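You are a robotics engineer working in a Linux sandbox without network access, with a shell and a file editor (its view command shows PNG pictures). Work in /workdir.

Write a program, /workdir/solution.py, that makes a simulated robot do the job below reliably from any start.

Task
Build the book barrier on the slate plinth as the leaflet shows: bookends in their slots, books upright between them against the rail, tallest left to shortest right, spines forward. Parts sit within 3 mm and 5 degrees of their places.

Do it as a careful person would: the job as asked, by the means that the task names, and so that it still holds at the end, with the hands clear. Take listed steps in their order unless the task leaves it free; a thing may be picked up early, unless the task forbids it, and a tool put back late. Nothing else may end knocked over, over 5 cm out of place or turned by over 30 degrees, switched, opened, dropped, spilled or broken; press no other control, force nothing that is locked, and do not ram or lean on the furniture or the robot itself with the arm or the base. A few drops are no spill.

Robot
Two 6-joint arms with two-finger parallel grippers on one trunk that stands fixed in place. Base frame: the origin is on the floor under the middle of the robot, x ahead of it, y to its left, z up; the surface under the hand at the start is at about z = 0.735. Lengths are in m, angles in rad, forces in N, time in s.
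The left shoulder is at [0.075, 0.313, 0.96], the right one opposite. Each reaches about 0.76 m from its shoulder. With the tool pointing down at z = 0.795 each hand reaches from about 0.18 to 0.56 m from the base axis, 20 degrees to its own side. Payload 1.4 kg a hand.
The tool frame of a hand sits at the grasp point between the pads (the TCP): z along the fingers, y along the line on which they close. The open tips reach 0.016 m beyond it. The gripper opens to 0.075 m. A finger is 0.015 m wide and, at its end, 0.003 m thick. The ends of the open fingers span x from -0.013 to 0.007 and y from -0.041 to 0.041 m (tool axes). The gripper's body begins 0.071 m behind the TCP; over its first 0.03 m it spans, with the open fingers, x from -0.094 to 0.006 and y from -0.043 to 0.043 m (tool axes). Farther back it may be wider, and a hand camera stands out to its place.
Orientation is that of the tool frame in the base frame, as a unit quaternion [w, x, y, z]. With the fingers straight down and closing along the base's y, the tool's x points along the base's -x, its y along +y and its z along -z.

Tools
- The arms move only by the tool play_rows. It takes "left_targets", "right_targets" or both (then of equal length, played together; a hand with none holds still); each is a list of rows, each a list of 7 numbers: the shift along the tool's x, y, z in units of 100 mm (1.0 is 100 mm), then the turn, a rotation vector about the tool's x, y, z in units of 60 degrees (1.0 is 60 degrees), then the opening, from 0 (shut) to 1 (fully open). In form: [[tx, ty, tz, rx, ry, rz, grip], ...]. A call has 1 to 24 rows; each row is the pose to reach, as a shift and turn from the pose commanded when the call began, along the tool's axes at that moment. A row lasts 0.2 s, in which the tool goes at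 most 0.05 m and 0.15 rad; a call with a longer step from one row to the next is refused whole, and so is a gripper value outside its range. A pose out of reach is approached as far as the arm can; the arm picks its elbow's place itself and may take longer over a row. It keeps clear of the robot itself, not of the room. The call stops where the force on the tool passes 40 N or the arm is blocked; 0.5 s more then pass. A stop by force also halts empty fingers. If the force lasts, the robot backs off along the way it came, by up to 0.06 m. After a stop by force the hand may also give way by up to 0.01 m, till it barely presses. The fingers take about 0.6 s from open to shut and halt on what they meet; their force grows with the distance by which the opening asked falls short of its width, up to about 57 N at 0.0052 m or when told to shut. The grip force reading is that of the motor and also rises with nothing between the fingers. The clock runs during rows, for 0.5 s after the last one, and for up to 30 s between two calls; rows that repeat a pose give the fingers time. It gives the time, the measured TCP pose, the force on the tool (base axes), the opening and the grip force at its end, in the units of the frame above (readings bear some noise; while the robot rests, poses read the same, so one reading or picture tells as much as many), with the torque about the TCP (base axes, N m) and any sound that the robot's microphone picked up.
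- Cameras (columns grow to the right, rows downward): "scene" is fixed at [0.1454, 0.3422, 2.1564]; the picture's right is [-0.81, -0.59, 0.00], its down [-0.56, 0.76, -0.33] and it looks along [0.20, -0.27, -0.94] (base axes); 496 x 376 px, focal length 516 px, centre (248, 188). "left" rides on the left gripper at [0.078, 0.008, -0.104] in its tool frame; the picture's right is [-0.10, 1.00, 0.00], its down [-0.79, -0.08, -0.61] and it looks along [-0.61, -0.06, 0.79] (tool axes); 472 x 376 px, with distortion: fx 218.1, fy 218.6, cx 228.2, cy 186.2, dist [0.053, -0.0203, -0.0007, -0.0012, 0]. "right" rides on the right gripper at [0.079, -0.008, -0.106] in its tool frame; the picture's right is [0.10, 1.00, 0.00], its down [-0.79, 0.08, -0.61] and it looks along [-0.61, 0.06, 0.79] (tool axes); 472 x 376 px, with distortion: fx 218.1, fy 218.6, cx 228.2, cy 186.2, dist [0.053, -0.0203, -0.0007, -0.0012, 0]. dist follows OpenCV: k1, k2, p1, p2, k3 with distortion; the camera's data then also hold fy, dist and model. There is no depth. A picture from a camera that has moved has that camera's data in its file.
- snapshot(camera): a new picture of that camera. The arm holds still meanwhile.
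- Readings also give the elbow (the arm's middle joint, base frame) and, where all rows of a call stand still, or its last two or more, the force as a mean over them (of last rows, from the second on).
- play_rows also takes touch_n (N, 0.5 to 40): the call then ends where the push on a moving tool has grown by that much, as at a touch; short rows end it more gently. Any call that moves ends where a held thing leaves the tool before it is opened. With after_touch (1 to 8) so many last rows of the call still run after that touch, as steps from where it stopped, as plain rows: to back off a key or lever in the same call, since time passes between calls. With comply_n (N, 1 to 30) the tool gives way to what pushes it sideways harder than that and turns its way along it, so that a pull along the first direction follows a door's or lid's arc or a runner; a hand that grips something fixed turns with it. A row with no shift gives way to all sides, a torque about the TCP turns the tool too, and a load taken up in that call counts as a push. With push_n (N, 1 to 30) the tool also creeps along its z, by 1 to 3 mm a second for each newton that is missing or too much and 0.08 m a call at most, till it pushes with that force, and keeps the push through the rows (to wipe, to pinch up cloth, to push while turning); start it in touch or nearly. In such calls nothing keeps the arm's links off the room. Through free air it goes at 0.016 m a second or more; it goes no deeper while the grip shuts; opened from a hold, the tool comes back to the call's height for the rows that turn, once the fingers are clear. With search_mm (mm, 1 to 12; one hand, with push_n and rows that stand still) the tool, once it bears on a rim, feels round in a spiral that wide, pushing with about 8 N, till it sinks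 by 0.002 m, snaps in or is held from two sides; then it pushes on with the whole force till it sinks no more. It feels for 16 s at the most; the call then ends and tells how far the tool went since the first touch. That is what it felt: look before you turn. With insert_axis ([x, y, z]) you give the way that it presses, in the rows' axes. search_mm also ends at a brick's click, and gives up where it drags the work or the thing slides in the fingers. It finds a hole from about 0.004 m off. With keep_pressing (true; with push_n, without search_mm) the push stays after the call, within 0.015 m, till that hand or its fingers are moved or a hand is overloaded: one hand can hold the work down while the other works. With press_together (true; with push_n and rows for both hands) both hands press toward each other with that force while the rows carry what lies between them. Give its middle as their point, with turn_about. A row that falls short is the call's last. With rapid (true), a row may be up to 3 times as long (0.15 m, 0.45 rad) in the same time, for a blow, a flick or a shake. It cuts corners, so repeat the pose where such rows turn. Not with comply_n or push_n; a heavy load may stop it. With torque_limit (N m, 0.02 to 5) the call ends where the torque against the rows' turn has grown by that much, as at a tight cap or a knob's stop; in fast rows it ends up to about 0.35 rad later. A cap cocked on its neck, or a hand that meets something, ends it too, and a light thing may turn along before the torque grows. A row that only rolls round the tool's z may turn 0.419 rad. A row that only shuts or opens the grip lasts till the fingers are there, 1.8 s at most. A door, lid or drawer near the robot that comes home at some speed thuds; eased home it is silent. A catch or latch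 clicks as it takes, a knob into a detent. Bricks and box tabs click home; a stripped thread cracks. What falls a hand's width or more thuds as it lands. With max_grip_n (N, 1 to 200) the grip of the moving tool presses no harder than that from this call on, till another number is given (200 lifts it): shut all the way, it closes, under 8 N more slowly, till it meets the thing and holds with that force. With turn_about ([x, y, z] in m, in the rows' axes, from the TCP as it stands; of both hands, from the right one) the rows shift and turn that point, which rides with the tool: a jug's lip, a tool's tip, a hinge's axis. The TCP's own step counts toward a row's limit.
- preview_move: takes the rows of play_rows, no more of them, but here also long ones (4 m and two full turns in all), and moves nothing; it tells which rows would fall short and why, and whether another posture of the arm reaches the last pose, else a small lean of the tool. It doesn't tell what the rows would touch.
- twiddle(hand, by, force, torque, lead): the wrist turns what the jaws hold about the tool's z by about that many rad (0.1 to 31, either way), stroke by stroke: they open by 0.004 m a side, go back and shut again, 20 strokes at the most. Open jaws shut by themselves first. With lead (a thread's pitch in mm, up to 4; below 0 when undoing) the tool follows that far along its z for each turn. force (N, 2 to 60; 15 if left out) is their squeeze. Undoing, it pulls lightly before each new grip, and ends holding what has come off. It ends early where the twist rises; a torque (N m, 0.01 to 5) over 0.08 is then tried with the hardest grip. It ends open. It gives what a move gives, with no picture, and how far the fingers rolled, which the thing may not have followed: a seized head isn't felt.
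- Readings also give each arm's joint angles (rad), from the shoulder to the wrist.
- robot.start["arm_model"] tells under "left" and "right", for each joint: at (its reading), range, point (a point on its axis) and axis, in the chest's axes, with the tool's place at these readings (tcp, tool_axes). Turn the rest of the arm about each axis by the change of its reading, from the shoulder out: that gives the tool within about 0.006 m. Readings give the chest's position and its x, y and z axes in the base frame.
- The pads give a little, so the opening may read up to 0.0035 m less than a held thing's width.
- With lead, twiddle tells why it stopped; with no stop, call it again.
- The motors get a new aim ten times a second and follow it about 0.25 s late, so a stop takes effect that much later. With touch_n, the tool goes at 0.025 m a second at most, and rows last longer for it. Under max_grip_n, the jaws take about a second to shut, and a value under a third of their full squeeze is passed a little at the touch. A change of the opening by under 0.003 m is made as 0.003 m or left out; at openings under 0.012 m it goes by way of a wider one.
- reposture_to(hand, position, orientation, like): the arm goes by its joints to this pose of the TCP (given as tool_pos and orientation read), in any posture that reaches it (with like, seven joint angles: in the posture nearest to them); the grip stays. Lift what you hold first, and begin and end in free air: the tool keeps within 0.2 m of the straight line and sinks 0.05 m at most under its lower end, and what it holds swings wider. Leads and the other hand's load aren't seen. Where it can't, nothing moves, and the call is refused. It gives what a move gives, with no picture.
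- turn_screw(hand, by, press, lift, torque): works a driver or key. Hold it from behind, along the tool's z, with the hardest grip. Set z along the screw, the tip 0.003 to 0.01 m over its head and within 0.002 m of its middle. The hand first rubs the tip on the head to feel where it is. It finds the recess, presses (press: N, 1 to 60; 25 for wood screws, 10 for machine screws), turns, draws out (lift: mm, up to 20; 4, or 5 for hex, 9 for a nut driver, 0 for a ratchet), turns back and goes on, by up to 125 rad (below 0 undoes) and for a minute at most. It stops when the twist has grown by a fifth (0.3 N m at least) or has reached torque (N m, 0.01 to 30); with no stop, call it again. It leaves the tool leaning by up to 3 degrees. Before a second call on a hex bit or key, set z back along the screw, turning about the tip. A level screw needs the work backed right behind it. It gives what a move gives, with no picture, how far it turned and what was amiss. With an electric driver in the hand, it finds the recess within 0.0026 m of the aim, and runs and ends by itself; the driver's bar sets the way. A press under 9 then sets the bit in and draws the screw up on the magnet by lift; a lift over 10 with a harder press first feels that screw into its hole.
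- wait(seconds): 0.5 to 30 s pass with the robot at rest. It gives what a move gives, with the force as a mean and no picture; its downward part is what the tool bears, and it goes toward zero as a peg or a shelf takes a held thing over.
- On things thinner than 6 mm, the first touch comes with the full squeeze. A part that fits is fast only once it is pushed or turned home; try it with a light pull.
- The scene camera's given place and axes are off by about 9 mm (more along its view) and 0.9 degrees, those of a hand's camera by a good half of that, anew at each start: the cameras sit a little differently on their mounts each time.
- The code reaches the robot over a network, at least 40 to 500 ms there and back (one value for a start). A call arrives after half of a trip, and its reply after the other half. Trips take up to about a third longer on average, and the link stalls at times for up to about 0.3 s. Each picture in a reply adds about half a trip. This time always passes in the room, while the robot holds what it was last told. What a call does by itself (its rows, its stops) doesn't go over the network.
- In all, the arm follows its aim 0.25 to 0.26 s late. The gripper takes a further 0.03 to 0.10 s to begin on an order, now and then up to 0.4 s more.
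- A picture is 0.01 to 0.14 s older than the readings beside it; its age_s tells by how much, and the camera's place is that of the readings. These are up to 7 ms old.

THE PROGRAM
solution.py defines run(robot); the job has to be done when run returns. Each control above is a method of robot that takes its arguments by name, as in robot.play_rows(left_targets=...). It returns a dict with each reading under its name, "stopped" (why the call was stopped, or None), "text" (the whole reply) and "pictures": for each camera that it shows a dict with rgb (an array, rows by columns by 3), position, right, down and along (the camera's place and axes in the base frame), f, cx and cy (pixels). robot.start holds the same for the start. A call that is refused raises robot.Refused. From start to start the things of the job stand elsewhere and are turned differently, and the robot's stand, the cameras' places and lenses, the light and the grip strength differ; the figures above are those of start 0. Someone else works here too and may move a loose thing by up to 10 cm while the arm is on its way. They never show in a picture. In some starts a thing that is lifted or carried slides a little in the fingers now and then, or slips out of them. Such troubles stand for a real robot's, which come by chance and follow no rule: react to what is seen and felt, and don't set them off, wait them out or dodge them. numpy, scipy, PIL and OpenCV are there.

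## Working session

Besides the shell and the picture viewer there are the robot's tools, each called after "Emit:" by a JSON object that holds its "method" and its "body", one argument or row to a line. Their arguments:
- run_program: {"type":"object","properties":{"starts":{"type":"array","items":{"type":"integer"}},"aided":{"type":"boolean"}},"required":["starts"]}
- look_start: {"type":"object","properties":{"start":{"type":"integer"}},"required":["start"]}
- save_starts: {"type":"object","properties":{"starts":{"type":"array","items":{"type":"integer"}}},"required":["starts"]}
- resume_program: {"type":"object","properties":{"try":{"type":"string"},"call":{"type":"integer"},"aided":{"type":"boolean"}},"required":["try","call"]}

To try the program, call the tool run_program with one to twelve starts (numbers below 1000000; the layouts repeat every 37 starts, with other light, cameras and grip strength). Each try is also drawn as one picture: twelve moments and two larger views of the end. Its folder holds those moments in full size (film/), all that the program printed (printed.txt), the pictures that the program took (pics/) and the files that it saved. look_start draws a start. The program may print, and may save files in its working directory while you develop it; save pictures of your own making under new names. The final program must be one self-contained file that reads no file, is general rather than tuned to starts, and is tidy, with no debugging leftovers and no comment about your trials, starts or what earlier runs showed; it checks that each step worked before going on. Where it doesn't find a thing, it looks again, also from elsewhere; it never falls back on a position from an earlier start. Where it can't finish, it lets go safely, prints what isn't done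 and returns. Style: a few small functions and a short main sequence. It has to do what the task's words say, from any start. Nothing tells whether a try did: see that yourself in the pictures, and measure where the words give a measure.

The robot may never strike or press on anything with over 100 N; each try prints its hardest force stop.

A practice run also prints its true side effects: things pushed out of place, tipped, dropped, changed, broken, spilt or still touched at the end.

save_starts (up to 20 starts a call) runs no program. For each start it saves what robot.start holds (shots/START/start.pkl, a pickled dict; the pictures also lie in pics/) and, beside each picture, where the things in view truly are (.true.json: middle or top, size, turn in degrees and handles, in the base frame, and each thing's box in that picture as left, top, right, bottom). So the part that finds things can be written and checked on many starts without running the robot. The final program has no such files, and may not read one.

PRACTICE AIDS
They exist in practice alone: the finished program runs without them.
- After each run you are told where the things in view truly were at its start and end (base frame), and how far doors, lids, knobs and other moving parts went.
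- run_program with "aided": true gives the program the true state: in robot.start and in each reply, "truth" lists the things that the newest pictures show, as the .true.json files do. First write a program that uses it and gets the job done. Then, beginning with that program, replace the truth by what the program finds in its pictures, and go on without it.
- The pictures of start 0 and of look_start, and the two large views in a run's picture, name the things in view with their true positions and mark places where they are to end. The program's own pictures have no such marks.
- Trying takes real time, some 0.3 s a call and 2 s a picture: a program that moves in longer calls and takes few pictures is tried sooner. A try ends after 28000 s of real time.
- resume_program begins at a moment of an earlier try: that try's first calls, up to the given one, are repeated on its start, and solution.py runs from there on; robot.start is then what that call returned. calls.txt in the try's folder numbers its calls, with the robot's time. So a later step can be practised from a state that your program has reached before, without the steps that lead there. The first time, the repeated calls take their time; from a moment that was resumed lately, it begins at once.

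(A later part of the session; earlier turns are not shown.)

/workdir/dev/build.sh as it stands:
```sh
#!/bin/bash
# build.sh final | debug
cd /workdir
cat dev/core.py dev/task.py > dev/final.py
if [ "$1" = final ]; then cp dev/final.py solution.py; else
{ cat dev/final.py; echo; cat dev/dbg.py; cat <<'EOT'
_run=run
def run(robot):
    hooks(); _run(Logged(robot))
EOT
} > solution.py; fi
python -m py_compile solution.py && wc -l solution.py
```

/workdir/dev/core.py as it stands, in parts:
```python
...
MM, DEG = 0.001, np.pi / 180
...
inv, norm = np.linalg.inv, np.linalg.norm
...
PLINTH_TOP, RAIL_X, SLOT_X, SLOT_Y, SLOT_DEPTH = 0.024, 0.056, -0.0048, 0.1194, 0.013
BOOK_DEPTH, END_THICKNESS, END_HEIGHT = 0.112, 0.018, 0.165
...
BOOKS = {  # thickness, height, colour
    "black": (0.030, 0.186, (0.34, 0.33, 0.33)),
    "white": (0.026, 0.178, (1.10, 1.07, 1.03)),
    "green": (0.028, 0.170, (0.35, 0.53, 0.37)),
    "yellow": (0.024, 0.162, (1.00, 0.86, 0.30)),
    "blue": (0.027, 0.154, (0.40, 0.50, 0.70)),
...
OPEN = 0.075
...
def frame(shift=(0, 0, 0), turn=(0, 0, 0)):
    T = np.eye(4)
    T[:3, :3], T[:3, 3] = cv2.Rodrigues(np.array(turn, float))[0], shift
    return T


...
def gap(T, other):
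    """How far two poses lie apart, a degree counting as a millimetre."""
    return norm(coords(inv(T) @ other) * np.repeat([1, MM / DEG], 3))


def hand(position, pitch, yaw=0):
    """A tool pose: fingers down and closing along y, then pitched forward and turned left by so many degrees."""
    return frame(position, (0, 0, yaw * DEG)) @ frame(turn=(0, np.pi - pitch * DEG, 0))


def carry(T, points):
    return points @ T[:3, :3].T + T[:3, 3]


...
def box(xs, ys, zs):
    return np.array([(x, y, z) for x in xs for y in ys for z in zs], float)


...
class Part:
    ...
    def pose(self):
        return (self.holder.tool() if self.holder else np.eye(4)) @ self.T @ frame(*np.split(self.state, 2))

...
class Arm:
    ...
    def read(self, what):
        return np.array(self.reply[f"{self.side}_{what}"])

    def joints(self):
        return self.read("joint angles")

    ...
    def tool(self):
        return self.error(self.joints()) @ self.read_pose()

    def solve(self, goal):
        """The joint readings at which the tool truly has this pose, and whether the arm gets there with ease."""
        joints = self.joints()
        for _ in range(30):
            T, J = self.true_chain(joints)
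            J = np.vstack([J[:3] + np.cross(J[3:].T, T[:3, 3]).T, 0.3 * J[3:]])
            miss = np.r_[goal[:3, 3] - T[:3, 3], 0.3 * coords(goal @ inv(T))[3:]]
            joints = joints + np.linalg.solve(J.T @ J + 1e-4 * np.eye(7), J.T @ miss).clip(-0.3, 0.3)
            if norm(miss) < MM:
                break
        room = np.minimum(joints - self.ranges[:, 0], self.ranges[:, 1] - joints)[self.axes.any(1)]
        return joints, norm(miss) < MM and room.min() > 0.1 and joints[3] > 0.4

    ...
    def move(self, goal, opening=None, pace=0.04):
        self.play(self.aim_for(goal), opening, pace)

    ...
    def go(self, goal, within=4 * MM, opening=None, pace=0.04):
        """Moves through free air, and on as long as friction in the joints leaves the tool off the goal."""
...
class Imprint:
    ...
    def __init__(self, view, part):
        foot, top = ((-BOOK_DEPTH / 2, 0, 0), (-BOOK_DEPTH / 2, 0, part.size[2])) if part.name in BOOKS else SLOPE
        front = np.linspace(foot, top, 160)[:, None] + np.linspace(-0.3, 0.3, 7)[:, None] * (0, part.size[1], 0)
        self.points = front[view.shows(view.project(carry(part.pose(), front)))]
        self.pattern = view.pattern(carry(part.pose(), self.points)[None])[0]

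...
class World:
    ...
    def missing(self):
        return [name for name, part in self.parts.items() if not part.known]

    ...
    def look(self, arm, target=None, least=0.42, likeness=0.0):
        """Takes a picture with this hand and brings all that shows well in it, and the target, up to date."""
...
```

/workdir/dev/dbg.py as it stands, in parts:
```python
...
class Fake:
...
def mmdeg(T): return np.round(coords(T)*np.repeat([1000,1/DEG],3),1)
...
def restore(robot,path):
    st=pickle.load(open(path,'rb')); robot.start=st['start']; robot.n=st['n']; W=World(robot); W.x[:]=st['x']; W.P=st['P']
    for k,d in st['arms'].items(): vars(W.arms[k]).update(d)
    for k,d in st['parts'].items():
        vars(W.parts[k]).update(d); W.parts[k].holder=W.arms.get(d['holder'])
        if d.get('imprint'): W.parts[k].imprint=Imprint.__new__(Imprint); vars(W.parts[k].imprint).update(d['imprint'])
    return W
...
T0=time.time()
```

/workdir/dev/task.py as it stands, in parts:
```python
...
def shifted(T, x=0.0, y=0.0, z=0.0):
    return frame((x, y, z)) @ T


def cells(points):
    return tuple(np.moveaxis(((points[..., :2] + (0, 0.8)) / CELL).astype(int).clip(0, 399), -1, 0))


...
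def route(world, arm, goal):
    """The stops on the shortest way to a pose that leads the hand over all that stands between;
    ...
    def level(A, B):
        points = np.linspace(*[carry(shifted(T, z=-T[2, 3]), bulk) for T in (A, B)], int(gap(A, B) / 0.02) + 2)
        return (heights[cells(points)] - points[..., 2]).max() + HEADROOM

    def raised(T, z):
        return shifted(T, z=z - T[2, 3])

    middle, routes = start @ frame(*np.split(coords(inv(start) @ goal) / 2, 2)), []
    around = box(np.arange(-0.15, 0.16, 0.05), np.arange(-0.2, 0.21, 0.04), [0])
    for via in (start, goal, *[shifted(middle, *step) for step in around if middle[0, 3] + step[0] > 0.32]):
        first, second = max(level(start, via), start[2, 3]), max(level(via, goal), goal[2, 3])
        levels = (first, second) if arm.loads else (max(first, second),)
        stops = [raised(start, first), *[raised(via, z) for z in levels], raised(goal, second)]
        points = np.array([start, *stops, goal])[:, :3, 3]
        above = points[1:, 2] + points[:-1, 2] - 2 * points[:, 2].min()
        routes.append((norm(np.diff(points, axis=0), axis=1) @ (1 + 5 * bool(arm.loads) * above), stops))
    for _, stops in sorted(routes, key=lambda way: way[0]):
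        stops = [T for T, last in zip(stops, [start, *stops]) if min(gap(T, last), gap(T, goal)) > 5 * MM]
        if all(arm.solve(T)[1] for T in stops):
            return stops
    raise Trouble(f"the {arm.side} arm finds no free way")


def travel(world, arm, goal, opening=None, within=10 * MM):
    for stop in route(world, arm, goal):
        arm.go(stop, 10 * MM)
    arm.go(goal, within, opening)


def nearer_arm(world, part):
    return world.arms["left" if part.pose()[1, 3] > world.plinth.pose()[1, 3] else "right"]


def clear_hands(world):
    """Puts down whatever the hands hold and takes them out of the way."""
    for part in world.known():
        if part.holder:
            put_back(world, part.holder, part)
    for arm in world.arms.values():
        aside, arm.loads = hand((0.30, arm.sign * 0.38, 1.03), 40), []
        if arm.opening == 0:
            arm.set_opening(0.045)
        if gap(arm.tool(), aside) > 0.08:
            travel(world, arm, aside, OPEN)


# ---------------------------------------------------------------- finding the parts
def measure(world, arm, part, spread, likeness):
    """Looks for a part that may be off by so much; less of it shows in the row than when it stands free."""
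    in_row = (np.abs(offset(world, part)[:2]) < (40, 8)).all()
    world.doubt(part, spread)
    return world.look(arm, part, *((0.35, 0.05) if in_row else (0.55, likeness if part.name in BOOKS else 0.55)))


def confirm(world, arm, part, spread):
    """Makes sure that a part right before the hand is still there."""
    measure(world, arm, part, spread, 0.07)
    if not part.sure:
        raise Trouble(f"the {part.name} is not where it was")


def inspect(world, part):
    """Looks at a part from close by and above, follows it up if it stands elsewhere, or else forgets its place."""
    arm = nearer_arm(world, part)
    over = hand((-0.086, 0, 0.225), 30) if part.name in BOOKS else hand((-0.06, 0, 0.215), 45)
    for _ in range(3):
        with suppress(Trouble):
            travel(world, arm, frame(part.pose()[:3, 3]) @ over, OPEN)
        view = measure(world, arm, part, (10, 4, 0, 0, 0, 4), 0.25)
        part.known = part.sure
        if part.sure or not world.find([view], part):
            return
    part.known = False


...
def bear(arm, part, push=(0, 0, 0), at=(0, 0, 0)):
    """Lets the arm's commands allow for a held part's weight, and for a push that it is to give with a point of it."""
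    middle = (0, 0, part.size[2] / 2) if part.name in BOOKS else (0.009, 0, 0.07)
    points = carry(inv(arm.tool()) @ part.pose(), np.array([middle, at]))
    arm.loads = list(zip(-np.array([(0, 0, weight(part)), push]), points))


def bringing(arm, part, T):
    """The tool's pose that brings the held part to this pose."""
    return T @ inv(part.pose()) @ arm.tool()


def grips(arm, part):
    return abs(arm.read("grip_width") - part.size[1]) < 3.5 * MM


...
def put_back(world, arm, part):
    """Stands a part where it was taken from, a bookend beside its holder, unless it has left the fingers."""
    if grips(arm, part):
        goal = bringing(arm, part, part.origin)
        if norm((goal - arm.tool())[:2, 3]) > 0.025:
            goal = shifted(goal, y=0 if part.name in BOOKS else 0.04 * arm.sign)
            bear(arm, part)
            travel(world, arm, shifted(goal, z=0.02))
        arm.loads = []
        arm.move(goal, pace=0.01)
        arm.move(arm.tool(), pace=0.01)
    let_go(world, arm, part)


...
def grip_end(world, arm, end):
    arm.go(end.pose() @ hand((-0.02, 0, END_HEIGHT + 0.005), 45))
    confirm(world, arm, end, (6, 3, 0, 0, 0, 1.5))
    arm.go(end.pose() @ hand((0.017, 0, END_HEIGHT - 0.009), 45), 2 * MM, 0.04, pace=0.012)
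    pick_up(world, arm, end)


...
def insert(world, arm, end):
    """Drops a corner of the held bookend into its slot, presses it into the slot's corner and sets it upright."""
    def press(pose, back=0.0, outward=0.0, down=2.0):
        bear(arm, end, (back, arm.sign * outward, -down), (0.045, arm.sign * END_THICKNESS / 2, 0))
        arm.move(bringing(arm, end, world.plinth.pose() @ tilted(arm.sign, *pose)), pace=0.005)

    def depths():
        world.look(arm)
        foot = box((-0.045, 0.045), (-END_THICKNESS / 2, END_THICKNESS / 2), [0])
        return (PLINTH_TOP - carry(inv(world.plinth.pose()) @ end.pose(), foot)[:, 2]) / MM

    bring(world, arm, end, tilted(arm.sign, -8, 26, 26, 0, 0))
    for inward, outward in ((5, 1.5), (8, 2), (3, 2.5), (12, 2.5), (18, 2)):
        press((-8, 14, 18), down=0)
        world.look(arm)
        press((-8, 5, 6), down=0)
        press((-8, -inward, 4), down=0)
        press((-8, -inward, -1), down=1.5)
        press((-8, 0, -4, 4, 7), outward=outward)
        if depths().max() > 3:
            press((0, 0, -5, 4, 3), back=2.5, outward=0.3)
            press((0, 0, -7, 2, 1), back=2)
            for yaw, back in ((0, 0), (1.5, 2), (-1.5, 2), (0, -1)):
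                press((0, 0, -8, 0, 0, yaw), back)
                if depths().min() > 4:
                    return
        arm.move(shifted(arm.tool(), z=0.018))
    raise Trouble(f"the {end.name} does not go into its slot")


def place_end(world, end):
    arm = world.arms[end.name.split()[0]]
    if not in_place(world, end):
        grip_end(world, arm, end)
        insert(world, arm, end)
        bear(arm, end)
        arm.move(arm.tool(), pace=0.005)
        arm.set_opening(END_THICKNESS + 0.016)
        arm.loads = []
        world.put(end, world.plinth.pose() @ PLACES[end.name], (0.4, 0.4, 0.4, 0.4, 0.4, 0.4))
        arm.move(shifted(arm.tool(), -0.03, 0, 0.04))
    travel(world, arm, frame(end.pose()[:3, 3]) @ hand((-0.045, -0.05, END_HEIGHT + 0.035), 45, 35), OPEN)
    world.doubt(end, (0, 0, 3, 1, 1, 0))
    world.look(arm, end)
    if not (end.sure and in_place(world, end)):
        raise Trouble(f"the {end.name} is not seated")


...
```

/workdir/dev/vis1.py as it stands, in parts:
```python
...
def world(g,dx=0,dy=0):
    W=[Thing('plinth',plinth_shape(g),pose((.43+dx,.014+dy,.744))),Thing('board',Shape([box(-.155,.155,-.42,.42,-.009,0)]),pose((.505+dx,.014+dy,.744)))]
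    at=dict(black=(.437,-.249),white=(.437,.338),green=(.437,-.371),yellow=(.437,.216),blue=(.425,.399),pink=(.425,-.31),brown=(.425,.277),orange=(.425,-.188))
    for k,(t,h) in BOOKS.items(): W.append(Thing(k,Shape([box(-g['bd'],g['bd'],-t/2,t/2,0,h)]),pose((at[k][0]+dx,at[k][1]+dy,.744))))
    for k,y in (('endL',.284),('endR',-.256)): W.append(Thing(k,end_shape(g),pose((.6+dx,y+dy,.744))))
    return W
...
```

```bash
cd /workdir && cat > dev/t12.py <<'EOF'
import sys
exec(open('/workdir/dev/core.py').read()); exec(open('/workdir/dev/task.py').read()); exec(open('/workdir/dev/dbg.py').read())
W=restore(Fake(None),'/workdir/runs/027_start59/ck_black.pkl'); arm=W.arms['right']
T=arm.tool(); print(mmdeg(T), arm.joints(), arm.ranges.T)
for dx in (0,-0.015,-0.03,-0.05):
  for dy in (0,-0.03,-0.06):
    print(dx,dy,[ (z,int(arm.solve(shifted(T,dx,dy,z-T[2,3]))[1])) for z in (0.88,0.92,0.96,1.0,1.02,1.04)])
print(arm.solve(shifted(T,z=1.0-T[2,3]))[0])
try: print([mmdeg(s) for s in route(W,arm,hand((0.30,-0.38,1.03),40))])
except Trouble as t: print(t)
EOF
python dev/t12.py
```

```text
[380.1 155.2 874.2  -0.6 132.4  -0.6] [1.101 0.909 0.    1.018 0.698 2.264 0.916] [[-2.5831 -1.5359  0.      0.0349 -1.5359  0.0349 -2.0595]
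 [ 3.0194  2.0595  0.      3.0543  1.5359  3.1067  2.0595]]
0 0 [(0.88, 1), (0.92, 1), (0.96, 1), (1.0, 0), (1.02, 0), (1.04, 0)]
0 -0.03 [(0.88, 1), (0.92, 1), (0.96, 1), (1.0, 1), (1.02, 1), (1.04, 0)]
0 -0.06 [(0.88, 1), (0.92, 1), (0.96, 1), (1.0, 1), (1.02, 1), (1.04, 1)]
-0.015 0 [(0.88, 1), (0.92, 1), (0.96, 1), (1.0, 0), (1.02, 0), (1.04, 0)]
-0.015 -0.03 [(0.88, 1), (0.92, 1), (0.96, 1), (1.0, 1), (1.02, 1), (1.04, 0)]
-0.015 -0.06 [(0.88, 1), (0.92, 1), (0.96, 1), (1.0, 1), (1.02, 1), (1.04, 1)]
-0.03 0 [(0.88, 1), (0.92, 1), (0.96, 1), (1.0, 0), (1.02, 0), (1.04, 0)]
-0.03 -0.03 [(0.88, 1), (0.92, 1), (0.96, 1), (1.0, 1), (1.02, 1), (1.04, 1)]
-0.03 -0.06 [(0.88, 1), (0.92, 1), (0.96, 1), (1.0, 1), (1.02, 1), (1.04, 1)]
-0.05 0 [(0.88, 1), (0.92, 1), (0.96, 1), (1.0, 1), (1.02, 0), (1.04, 0)]
-0.05 -0.03 [(0.88, 1), (0.92, 1), (0.96, 1), (1.0, 1), (1.02, 1), (1.04, 1)]
-0.05 -0.06 [(0.88, 1), (0.92, 1), (0.96, 1), (1.0, 1), (1.02, 1), (1.04, 1)]
[1.0968 0.9824 0.     0.3877 1.2411 2.2605 0.9052]
the right arm finds no free way
```

```bash
cd /workdir && python - <<'EOF'
import re
c=open('dev/core.py').read(); t=open('dev/task.py').read()
def rep(s,a,b):
    assert s.count(a)==1,(s.count(a),a); return s.replace(a,b)
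c=rep(c,'''        """The joint readings at which the tool truly has this pose, and whether the arm gets there with ease."""''',
 '''        """The joint readings at which the tool truly has this pose, and how much room the joints have left there."""''')
c=rep(c,"return joints, norm(miss) < MM and room.min() > 0.1 and joints[3] > 0.4","return joints, min(*room, joints[3] / 4) if norm(miss) < MM else -1")
c=rep(c,"front = np.linspace(foot, top, 160)[:, None] + np.linspace(-0.3, 0.3, 7)[:, None] * (0, part.size[1], 0)",
 "front = np.linspace(foot, top, 160)[6:-12, None] + np.linspace(-0.3, 0.3, 7)[:, None] * (0, part.size[1], 0)")
t=rep(t,'''    for _, stops in sorted(routes, key=lambda way: way[0]):
        stops = [T for T, last in zip(stops, [start, *stops]) if min(gap(T, last), gap(T, goal)) > 5 * MM]
        if all(arm.solve(T)[1] for T in stops):
            return stops
''','''    for room in (0.1, 0):
        for _, stops in sorted(routes, key=lambda way: way[0]):
            stops = [T for T, last in zip(stops, [start, *stops]) if min(gap(T, last), gap(T, goal)) > 5 * MM]
            if all(arm.solve(T)[1] > room for T in stops):
                return stops
''')
t=rep(t,"return world.look(arm, part, *((0.35, 0.05) if in_row else (0.55, likeness if part.name in BOOKS else 0.55)))",
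 "return world.look(arm, part, *((0.35, 0.02) if in_row else (0.55, likeness + 0.15 * (part.name not in BOOKS))))")
t=rep(t,'''def inspect(world, part):
    """Looks at a part from close by and above, follows it up if it stands elsewhere, or else forgets its place."""
    arm = nearer_arm(world, part)
    over = hand((-0.086, 0, 0.225), 30) if part.name in BOOKS else hand((-0.06, 0, 0.215), 45)
    for _ in range(3):
        with suppress(Trouble):
            travel(world, arm, frame(part.pose()[:3, 3]) @ over, OPEN)
''','''def viewpoint(part):
    """Where a hand sees a part best: a book from above its spine, a bookend from the side."""
    over = hand((-0.086, 0, 0.225), 30) if part.name in BOOKS else hand((-0.045, -0.05, 0.21), 45, 35)
    return frame(part.pose()[:3, 3]) @ over


def inspect(world, part):
    """Looks at a part from close by, follows it up if it stands elsewhere, or else forgets its place."""
    arm = nearer_arm(world, part)
    for _ in range(3):
        with suppress(Trouble):
            travel(world, arm, viewpoint(part), OPEN)
''')
t=rep(t,"travel(world, arm, frame(end.pose()[:3, 3]) @ hand((-0.045, -0.05, END_HEIGHT + 0.035), 45, 35), OPEN)","travel(world, arm, viewpoint(end), OPEN)")
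t=rep(t,'''    arm.go(end.pose() @ hand((-0.02, 0, END_HEIGHT + 0.005), 45))
    confirm(world, arm, end, (6, 3, 0, 0, 0, 1.5))''','''    travel(world, arm, end.pose() @ hand((-0.02, 0, END_HEIGHT + 0.005), 45), OPEN, 4 * MM)
    confirm(world, arm, end, (2, 3, 0, 0, 0, 1))''')
t=rep(t,'''    """Stands a part where it was taken from, a bookend beside its holder, unless it has left the fingers."""
    if grips(arm, part):
        goal = bringing(arm, part, part.origin)
        if norm((goal - arm.tool())[:2, 3]) > 0.025:
            goal = shifted(goal, y=0 if part.name in BOOKS else 0.04 * arm.sign)
''','''    """Stands a part where it was taken from, a bookend that is far from its holder behind the plinth."""
    if grips(arm, part):
        goal = bringing(arm, part, part.origin)
        if norm((goal - arm.tool())[:2, 3]) > 0.025:
            if part.name not in BOOKS:
                goal = bringing(arm, part, world.plinth.pose() @ frame((0.16, 0.16 * arm.sign, 0)))
''')
t=rep(t,'''    def depths():
        world.look(arm)
        foot = box((-0.045, 0.045), (-END_THICKNESS / 2, END_THICKNESS / 2), [0])
        return (PLINTH_TOP - carry(inv(world.plinth.pose()) @ end.pose(), foot)[:, 2]) / MM

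''','''    foot = box((-0.045, 0.045), (-END_THICKNESS / 2, END_THICKNESS / 2), [0])
''')
t=rep(t,'''        if depths().max() > 3:
            press((0, 0, -5, 4, 3), back=2.5, outward=0.3)
            press((0, 0, -7, 2, 1), back=2)
            for yaw, back in ((0, 0), (1.5, 2), (-1.5, 2), (0, -1)):
                press((0, 0, -8, 0, 0, yaw), back)
                if depths().min() > 4:
                    return
        arm.move(shifted(arm.tool(), z=0.018))
''','''        press((0, 0, -5, 4, 3), back=2.5, outward=0.3)
        press((0, 0, -7, 2, 1), back=2)
        for yaw, back in ((0, 0), (1.5, 2), (-1.5, 2), (0, -1)):
            press((0, 0, -8, 0, 0, yaw), back)
            world.look(arm)
            if carry(inv(world.plinth.pose()) @ end.pose(), foot)[:, 2].max() < PLINTH_TOP - 4 * MM:
                return
        bear(arm, end)
        arm.move(shifted(arm.tool(), z=0.018))
''')
t=rep(t,'''        press((-8, 0, -4, 4, 7), outward=outward)
''','''        press((-8, 0, -4, 4, 7), outward=outward)
        world.look(arm)
''')
open('dev/core.py','w').write(c); open('dev/task.py','w').write(t)
EOF
dev/build.sh debug; python dev/t12.py | tail -1; python dev/t10.py runs/027_start37 "left bookend" 30 60
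cat > dev/t13.py <<'EOF'
exec(open('/workdir/dev/core.py').read()); exec(open('/workdir/dev/task.py').read()); exec(open('/workdir/dev/dbg.py').read())
W=restore(Fake(None),'/workdir/runs/027_start59/ck_black.pkl')
for dx,dy in ((0,0),(.05,0),(0,.05),(.05,.05)):
    for side,ys in (('left',(.284,.174,.133)),('right',(-.256,-.146,-.105))):
        print(dx,dy,side,[round(W.arms[side].solve(frame((x+dx,y+dy,z))@hand((-0.045,-0.05,0.21),45,35))[1],2) for x,y,z in zip((.6,.59,.425),ys,(.744,.744,.755))])
EOF
python dev/t13.py
for d in runs/02[567]_start*; do awk '/^>> insert/{n=0;f=1} f&&/ look /{n++} f&&/^== done/{printf "%d ",n;f=0}' $d/notes.txt; done
```

```text
1297 solution.py
the right arm finds no free way
imprint at 32 644
34 current [-0.2  0.  -0. ] zero [0.92] [([0.4, -0.2, 0.1], np.float64(0.92)), ([0.2, -0.2, 0.0], np.float64(0.92)), ([-0.0, -0.0, -0.2], np.float64(0.92))]
36 current [-0.3  0.  -0. ] zero [0.93] [([-0.0, 0.0, -0.1], np.float64(0.93)), ([0.1, -0.0, 0.0], np.float64(0.93)), ([-0.6, 0.3, -0.5], np.float64(0.93))]
38 current [-0.3  0.  -0. ] zero [0.92] [([0.3, -0.2, 0.1], np.float64(0.92)), ([0.2, -0.1, 0.0], np.float64(0.92)), ([0.2, -0.1, 0.1], np.float64(0.92))]
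40 current [-0.3  0.  -0. ] zero [0.92] [([1.3, -0.8, 1.3], np.float64(0.92)), ([1.3, -0.8, 1.2], np.float64(0.92)), ([1.2, -0.8, 1.2], np.float64(0.92))]
42 current [-0.4  0.  -0. ] zero [0.91] [([0.1, -0.1, -0.1], np.float64(0.91)), ([0.2, -0.1, -0.1], np.float64(0.91)), ([-0.7, 0.4, -0.8], np.float64(0.91))]
44 current [-0.5  0.  -0. ] zero [0.9] [([1.0, -0.7, 0.8], np.float64(0.9)), ([0.3, -0.2, -0.1], np.float64(0.9)), ([-0.5, 0.3, -0.7], np.float64(0.9))]
46 current [-2.1  0.6 -1.4] zero [0.91] [([0.3, -0.1, 0.1], np.float64(0.91)), ([0.2, -0.1, 0.0], np.float64(0.91)), ([1.0, -0.6, 0.7], np.float64(0.91))]
51 current [-3.1 -1.  -3.4] zero [-0.4] [([0.5, -3.9, -1.9], np.float64(0.91)), ([0.1, -3.7, -2.3], np.float64(0.91)), ([3.0, -5.4, 0.2], np.float64(0.91))]
54 current [-2.7 -1.  -3.3] zero [-0.41] [([1.0, -4.3, -1.3], np.float64(0.91)), ([1.2, -4.4, -1.1], np.float64(0.91)), ([2.0, -4.9, -0.3], np.float64(0.91))]
59 current [-2.4 -1.  -3.2] zero [-0.41] [([1.0, -4.3, -1.3], np.float64(0.91)), ([0.9, -4.2, -1.3], np.float64(0.91)), ([1.8, -4.8, -0.5], np.float64(0.91))]
0 0 left [np.float64(0.33), np.float64(0.24), np.float64(0.39)]
0 0 right [np.float64(0.37), np.float64(0.39), np.float64(0.55)]
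0.05 0 left [np.float64(0.23), -1, np.float64(0.34)]
0.05 0 right [np.float64(0.29), np.float64(0.32), np.float64(0.51)]
0 0.05 left [np.float64(0.35), np.float64(0.3), np.float64(0.44)]
0 0.05 right [np.float64(0.38), np.float64(0.38), np.float64(0.53)]
0.05 0.05 left [np.float64(0.26), np.float64(0.19), np.float64(0.4)]
0.05 0.05 right [np.float64(0.3), np.float64(0.31), np.float64(0.49)]
7 7 7 16 7 7 7 15 7 6 7 7 7 7 7 7 7 7 7 7 7 12 7 7 6 7 6 7 6 15 6 7 6 7 6 9 6 7 6 7 6 7 6 7 6 13 10 9 8 12 8 9 8 9 8 9 8 8 8 9 9 9 8 9 
```

```bash
cd /workdir && cat >> dev/t12.py <<'EOF'
print(W.missing(), arm.loads, arm.opening, arm.read('grip_width'))
s0=arm.solve; seen={}
def solve(T):
    r=s0(T); seen.setdefault(tuple(mmdeg(T)),r[1]); return r
arm.solve=solve
try: route(W,arm,hand((0.30,-0.38,1.03),40))
except Trouble: pass
for k,v in list(seen.items())[:12]: print(np.array(k),v)
EOF
python dev/t12.py | tail -14
```

```text
-0.015 -0.03 [(0.88, 0), (0.92, 0), (0.96, 0), (1.0, 0), (1.02, 0), (1.04, 0)]
-0.015 -0.06 [(0.88, 0), (0.92, 0), (0.96, 0), (1.0, 0), (1.02, 0), (1.04, 0)]
-0.03 0 [(0.88, 0), (0.92, 0), (0.96, 0), (1.0, 0), (1.02, -1), (1.04, -1)]
-0.03 -0.03 [(0.88, 0), (0.92, 0), (0.96, 0), (1.0, 0), (1.02, 0), (1.04, 0)]
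-0.03 -0.06 [(0.88, 0), (0.92, 0), (0.96, 0), (1.0, 0), (1.02, 0), (1.04, 0)]
-0.05 0 [(0.88, 0), (0.92, 0), (0.96, 0), (1.0, 0), (1.02, -1), (1.04, -1)]
-0.05 -0.03 [(0.88, 0), (0.92, 0), (0.96, 0), (1.0, 0), (1.02, 0), (1.04, 0)]
-0.05 -0.06 [(0.88, 0), (0.92, 0), (0.96, 0), (1.0, 0), (1.02, 0), (1.04, 0)]
[1.0968 0.9824 0.     0.3877 1.2411 2.2605 0.9052]
the right arm finds no free way
[] [] 0.012 0.0118
[380.1 155.2 989.9  -0.6 132.4  -0.6] -1
[380.1 155.2 994.4  -0.6 132.4  -0.6] -1
[380.1 155.2 994.5  -0.6 132.4  -0.6] -1
```

```bash
cd /workdir && python - <<'EOF'
import re
c=open('dev/core.py').read(); t=open('dev/task.py').read()
def rep(s,a,b):
    assert s.count(a)==1,(s.count(a),a); return s.replace(a,b)
c=rep(c,'''        """The joint readings at which the tool truly has this pose, and how much room the joints have left there."""''',
'''        """The joint readings at which the tool truly has this pose, and whether the arm gets there with ease."""''')
c=rep(c,"return joints, min(*room, joints[3] / 4) if norm(miss) < MM else -1","return joints, norm(miss) < MM and room.min() > 0.1 and joints[3] > 0.4")
t=rep(t,'''    for room in (0.1, 0):
        for _, stops in sorted(routes, key=lambda way: way[0]):
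            stops = [T for T, last in zip(stops, [start, *stops]) if min(gap(T, last), gap(T, goal)) > 5 * MM]
            if all(arm.solve(T)[1] > room for T in stops):
                return stops
''','''    for _, stops in sorted(routes, key=lambda way: way[0]):
        stops = [T for T, last in zip(stops, [start, *stops]) if min(gap(T, last), gap(T, goal)) > 5 * MM]
        if all(arm.solve(T)[1] for T in stops):
            return stops
''')
t=rep(t,'''    def raised(T, z):
        return shifted(T, z=z - T[2, 3])

''','')
t=rep(t,'''def cells(points):''','''def raised(T, z):
    return shifted(T, z=z - T[2, 3])


def cells(points):''')
t=rep(t,"points = np.linspace(*[carry(shifted(T, z=-T[2, 3]), bulk) for T in (A, B)], int(gap(A, B) / 0.02) + 2)","points = np.linspace(carry(raised(A, 0), bulk), carry(raised(B, 0), bulk), int(gap(A, B) / 0.02) + 2)")
t=rep(t,'''        if gap(arm.tool(), aside) > 0.08:
''','''        if gap(arm.tool(), aside) > 0.08:
            if not arm.solve(raised(arm.tool(), 1.0))[1]:  # stretched too far to rise
                arm.move(shifted(arm.tool(), -0.05))
''')
t=rep(t,"frame((0.16, 0.16 * arm.sign, 0))","frame((0.135, 0.155 * arm.sign, 0))")
open('dev/core.py','w').write(c); open('dev/task.py','w').write(t)
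EOF
dev/build.sh debug
cat > dev/t13.py <<'EOF'
exec(open('/workdir/dev/core.py').read()); exec(open('/workdir/dev/task.py').read()); exec(open('/workdir/dev/dbg.py').read())
W=restore(Fake(None),'/workdir/runs/027_start59/ck_black.pkl')
for dx,dy in ((0,0),(.05,0),(0,.05),(.05,.05)):
    for side,ys in (('left',(.284,.169,.133)),('right',(-.256,-.141,-.105))):
        P=[frame((x+dx,y+dy,z)) for x,y,z in zip((.6,.565,.425),ys,(.744,.744,.755))]
        print(dx,dy,side,[int(W.arms[side].solve(p@hand((-0.045,-0.05,0.21),45,35))[1]) for p in P],[int(W.arms[side].solve(raised(p@hand((0.017,0,0.156),45),1.0))[1]) for p in P],[int(W.arms[side].solve(raised(p@hand((-0.045,-0.05,0.21),45,35),1.0))[1]) for p in P])
    print([int(W.arms['right'].solve(raised(hand((x+dx,.108+dy,.876),48),1.0))[1]) for x in (.31,.325,.343,.36)])
arm=W.arms['right']; T0=arm.tool()
for x0 in (0,.013):
    arm.tool=lambda: shifted(T0,x0-0.05)
    print([mmdeg(s) for s in route(W,arm,hand((0.30,-0.38,1.03),40))])
EOF
python dev/t13.py
```

```text
1299 solution.py
0 0 left [1, 1, 1] [1, 1, 1] [1, 1, 1]
0 0 right [1, 1, 1] [1, 1, 1] [1, 1, 1]
[1, 1, 1, 1]
0.05 0 left [1, 1, 1] [0, 1, 1] [1, 0, 1]
0.05 0 right [1, 1, 1] [1, 1, 1] [1, 1, 1]
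[1, 1, 1, 1]
0 0.05 left [1, 1, 1] [1, 1, 1] [1, 1, 1]
0 0.05 right [1, 1, 1] [1, 1, 1] [1, 1, 1]
[1, 1, 0, 0]
0.05 0.05 left [1, 1, 1] [0, 1, 1] [1, 1, 1]
0.05 0.05 right [1, 1, 1] [0, 0, 1] [1, 1, 1]
[0, 0, 0, 0]
[]
[]
```

```bash
cd /workdir && sed -i 's/arm.move(shifted(arm.tool(), -0.05))/arm.move(shifted(arm.tool(), -0.05, 0, 0.02))/' dev/task.py && dev/build.sh debug
```

```text
1299 solution.py
```

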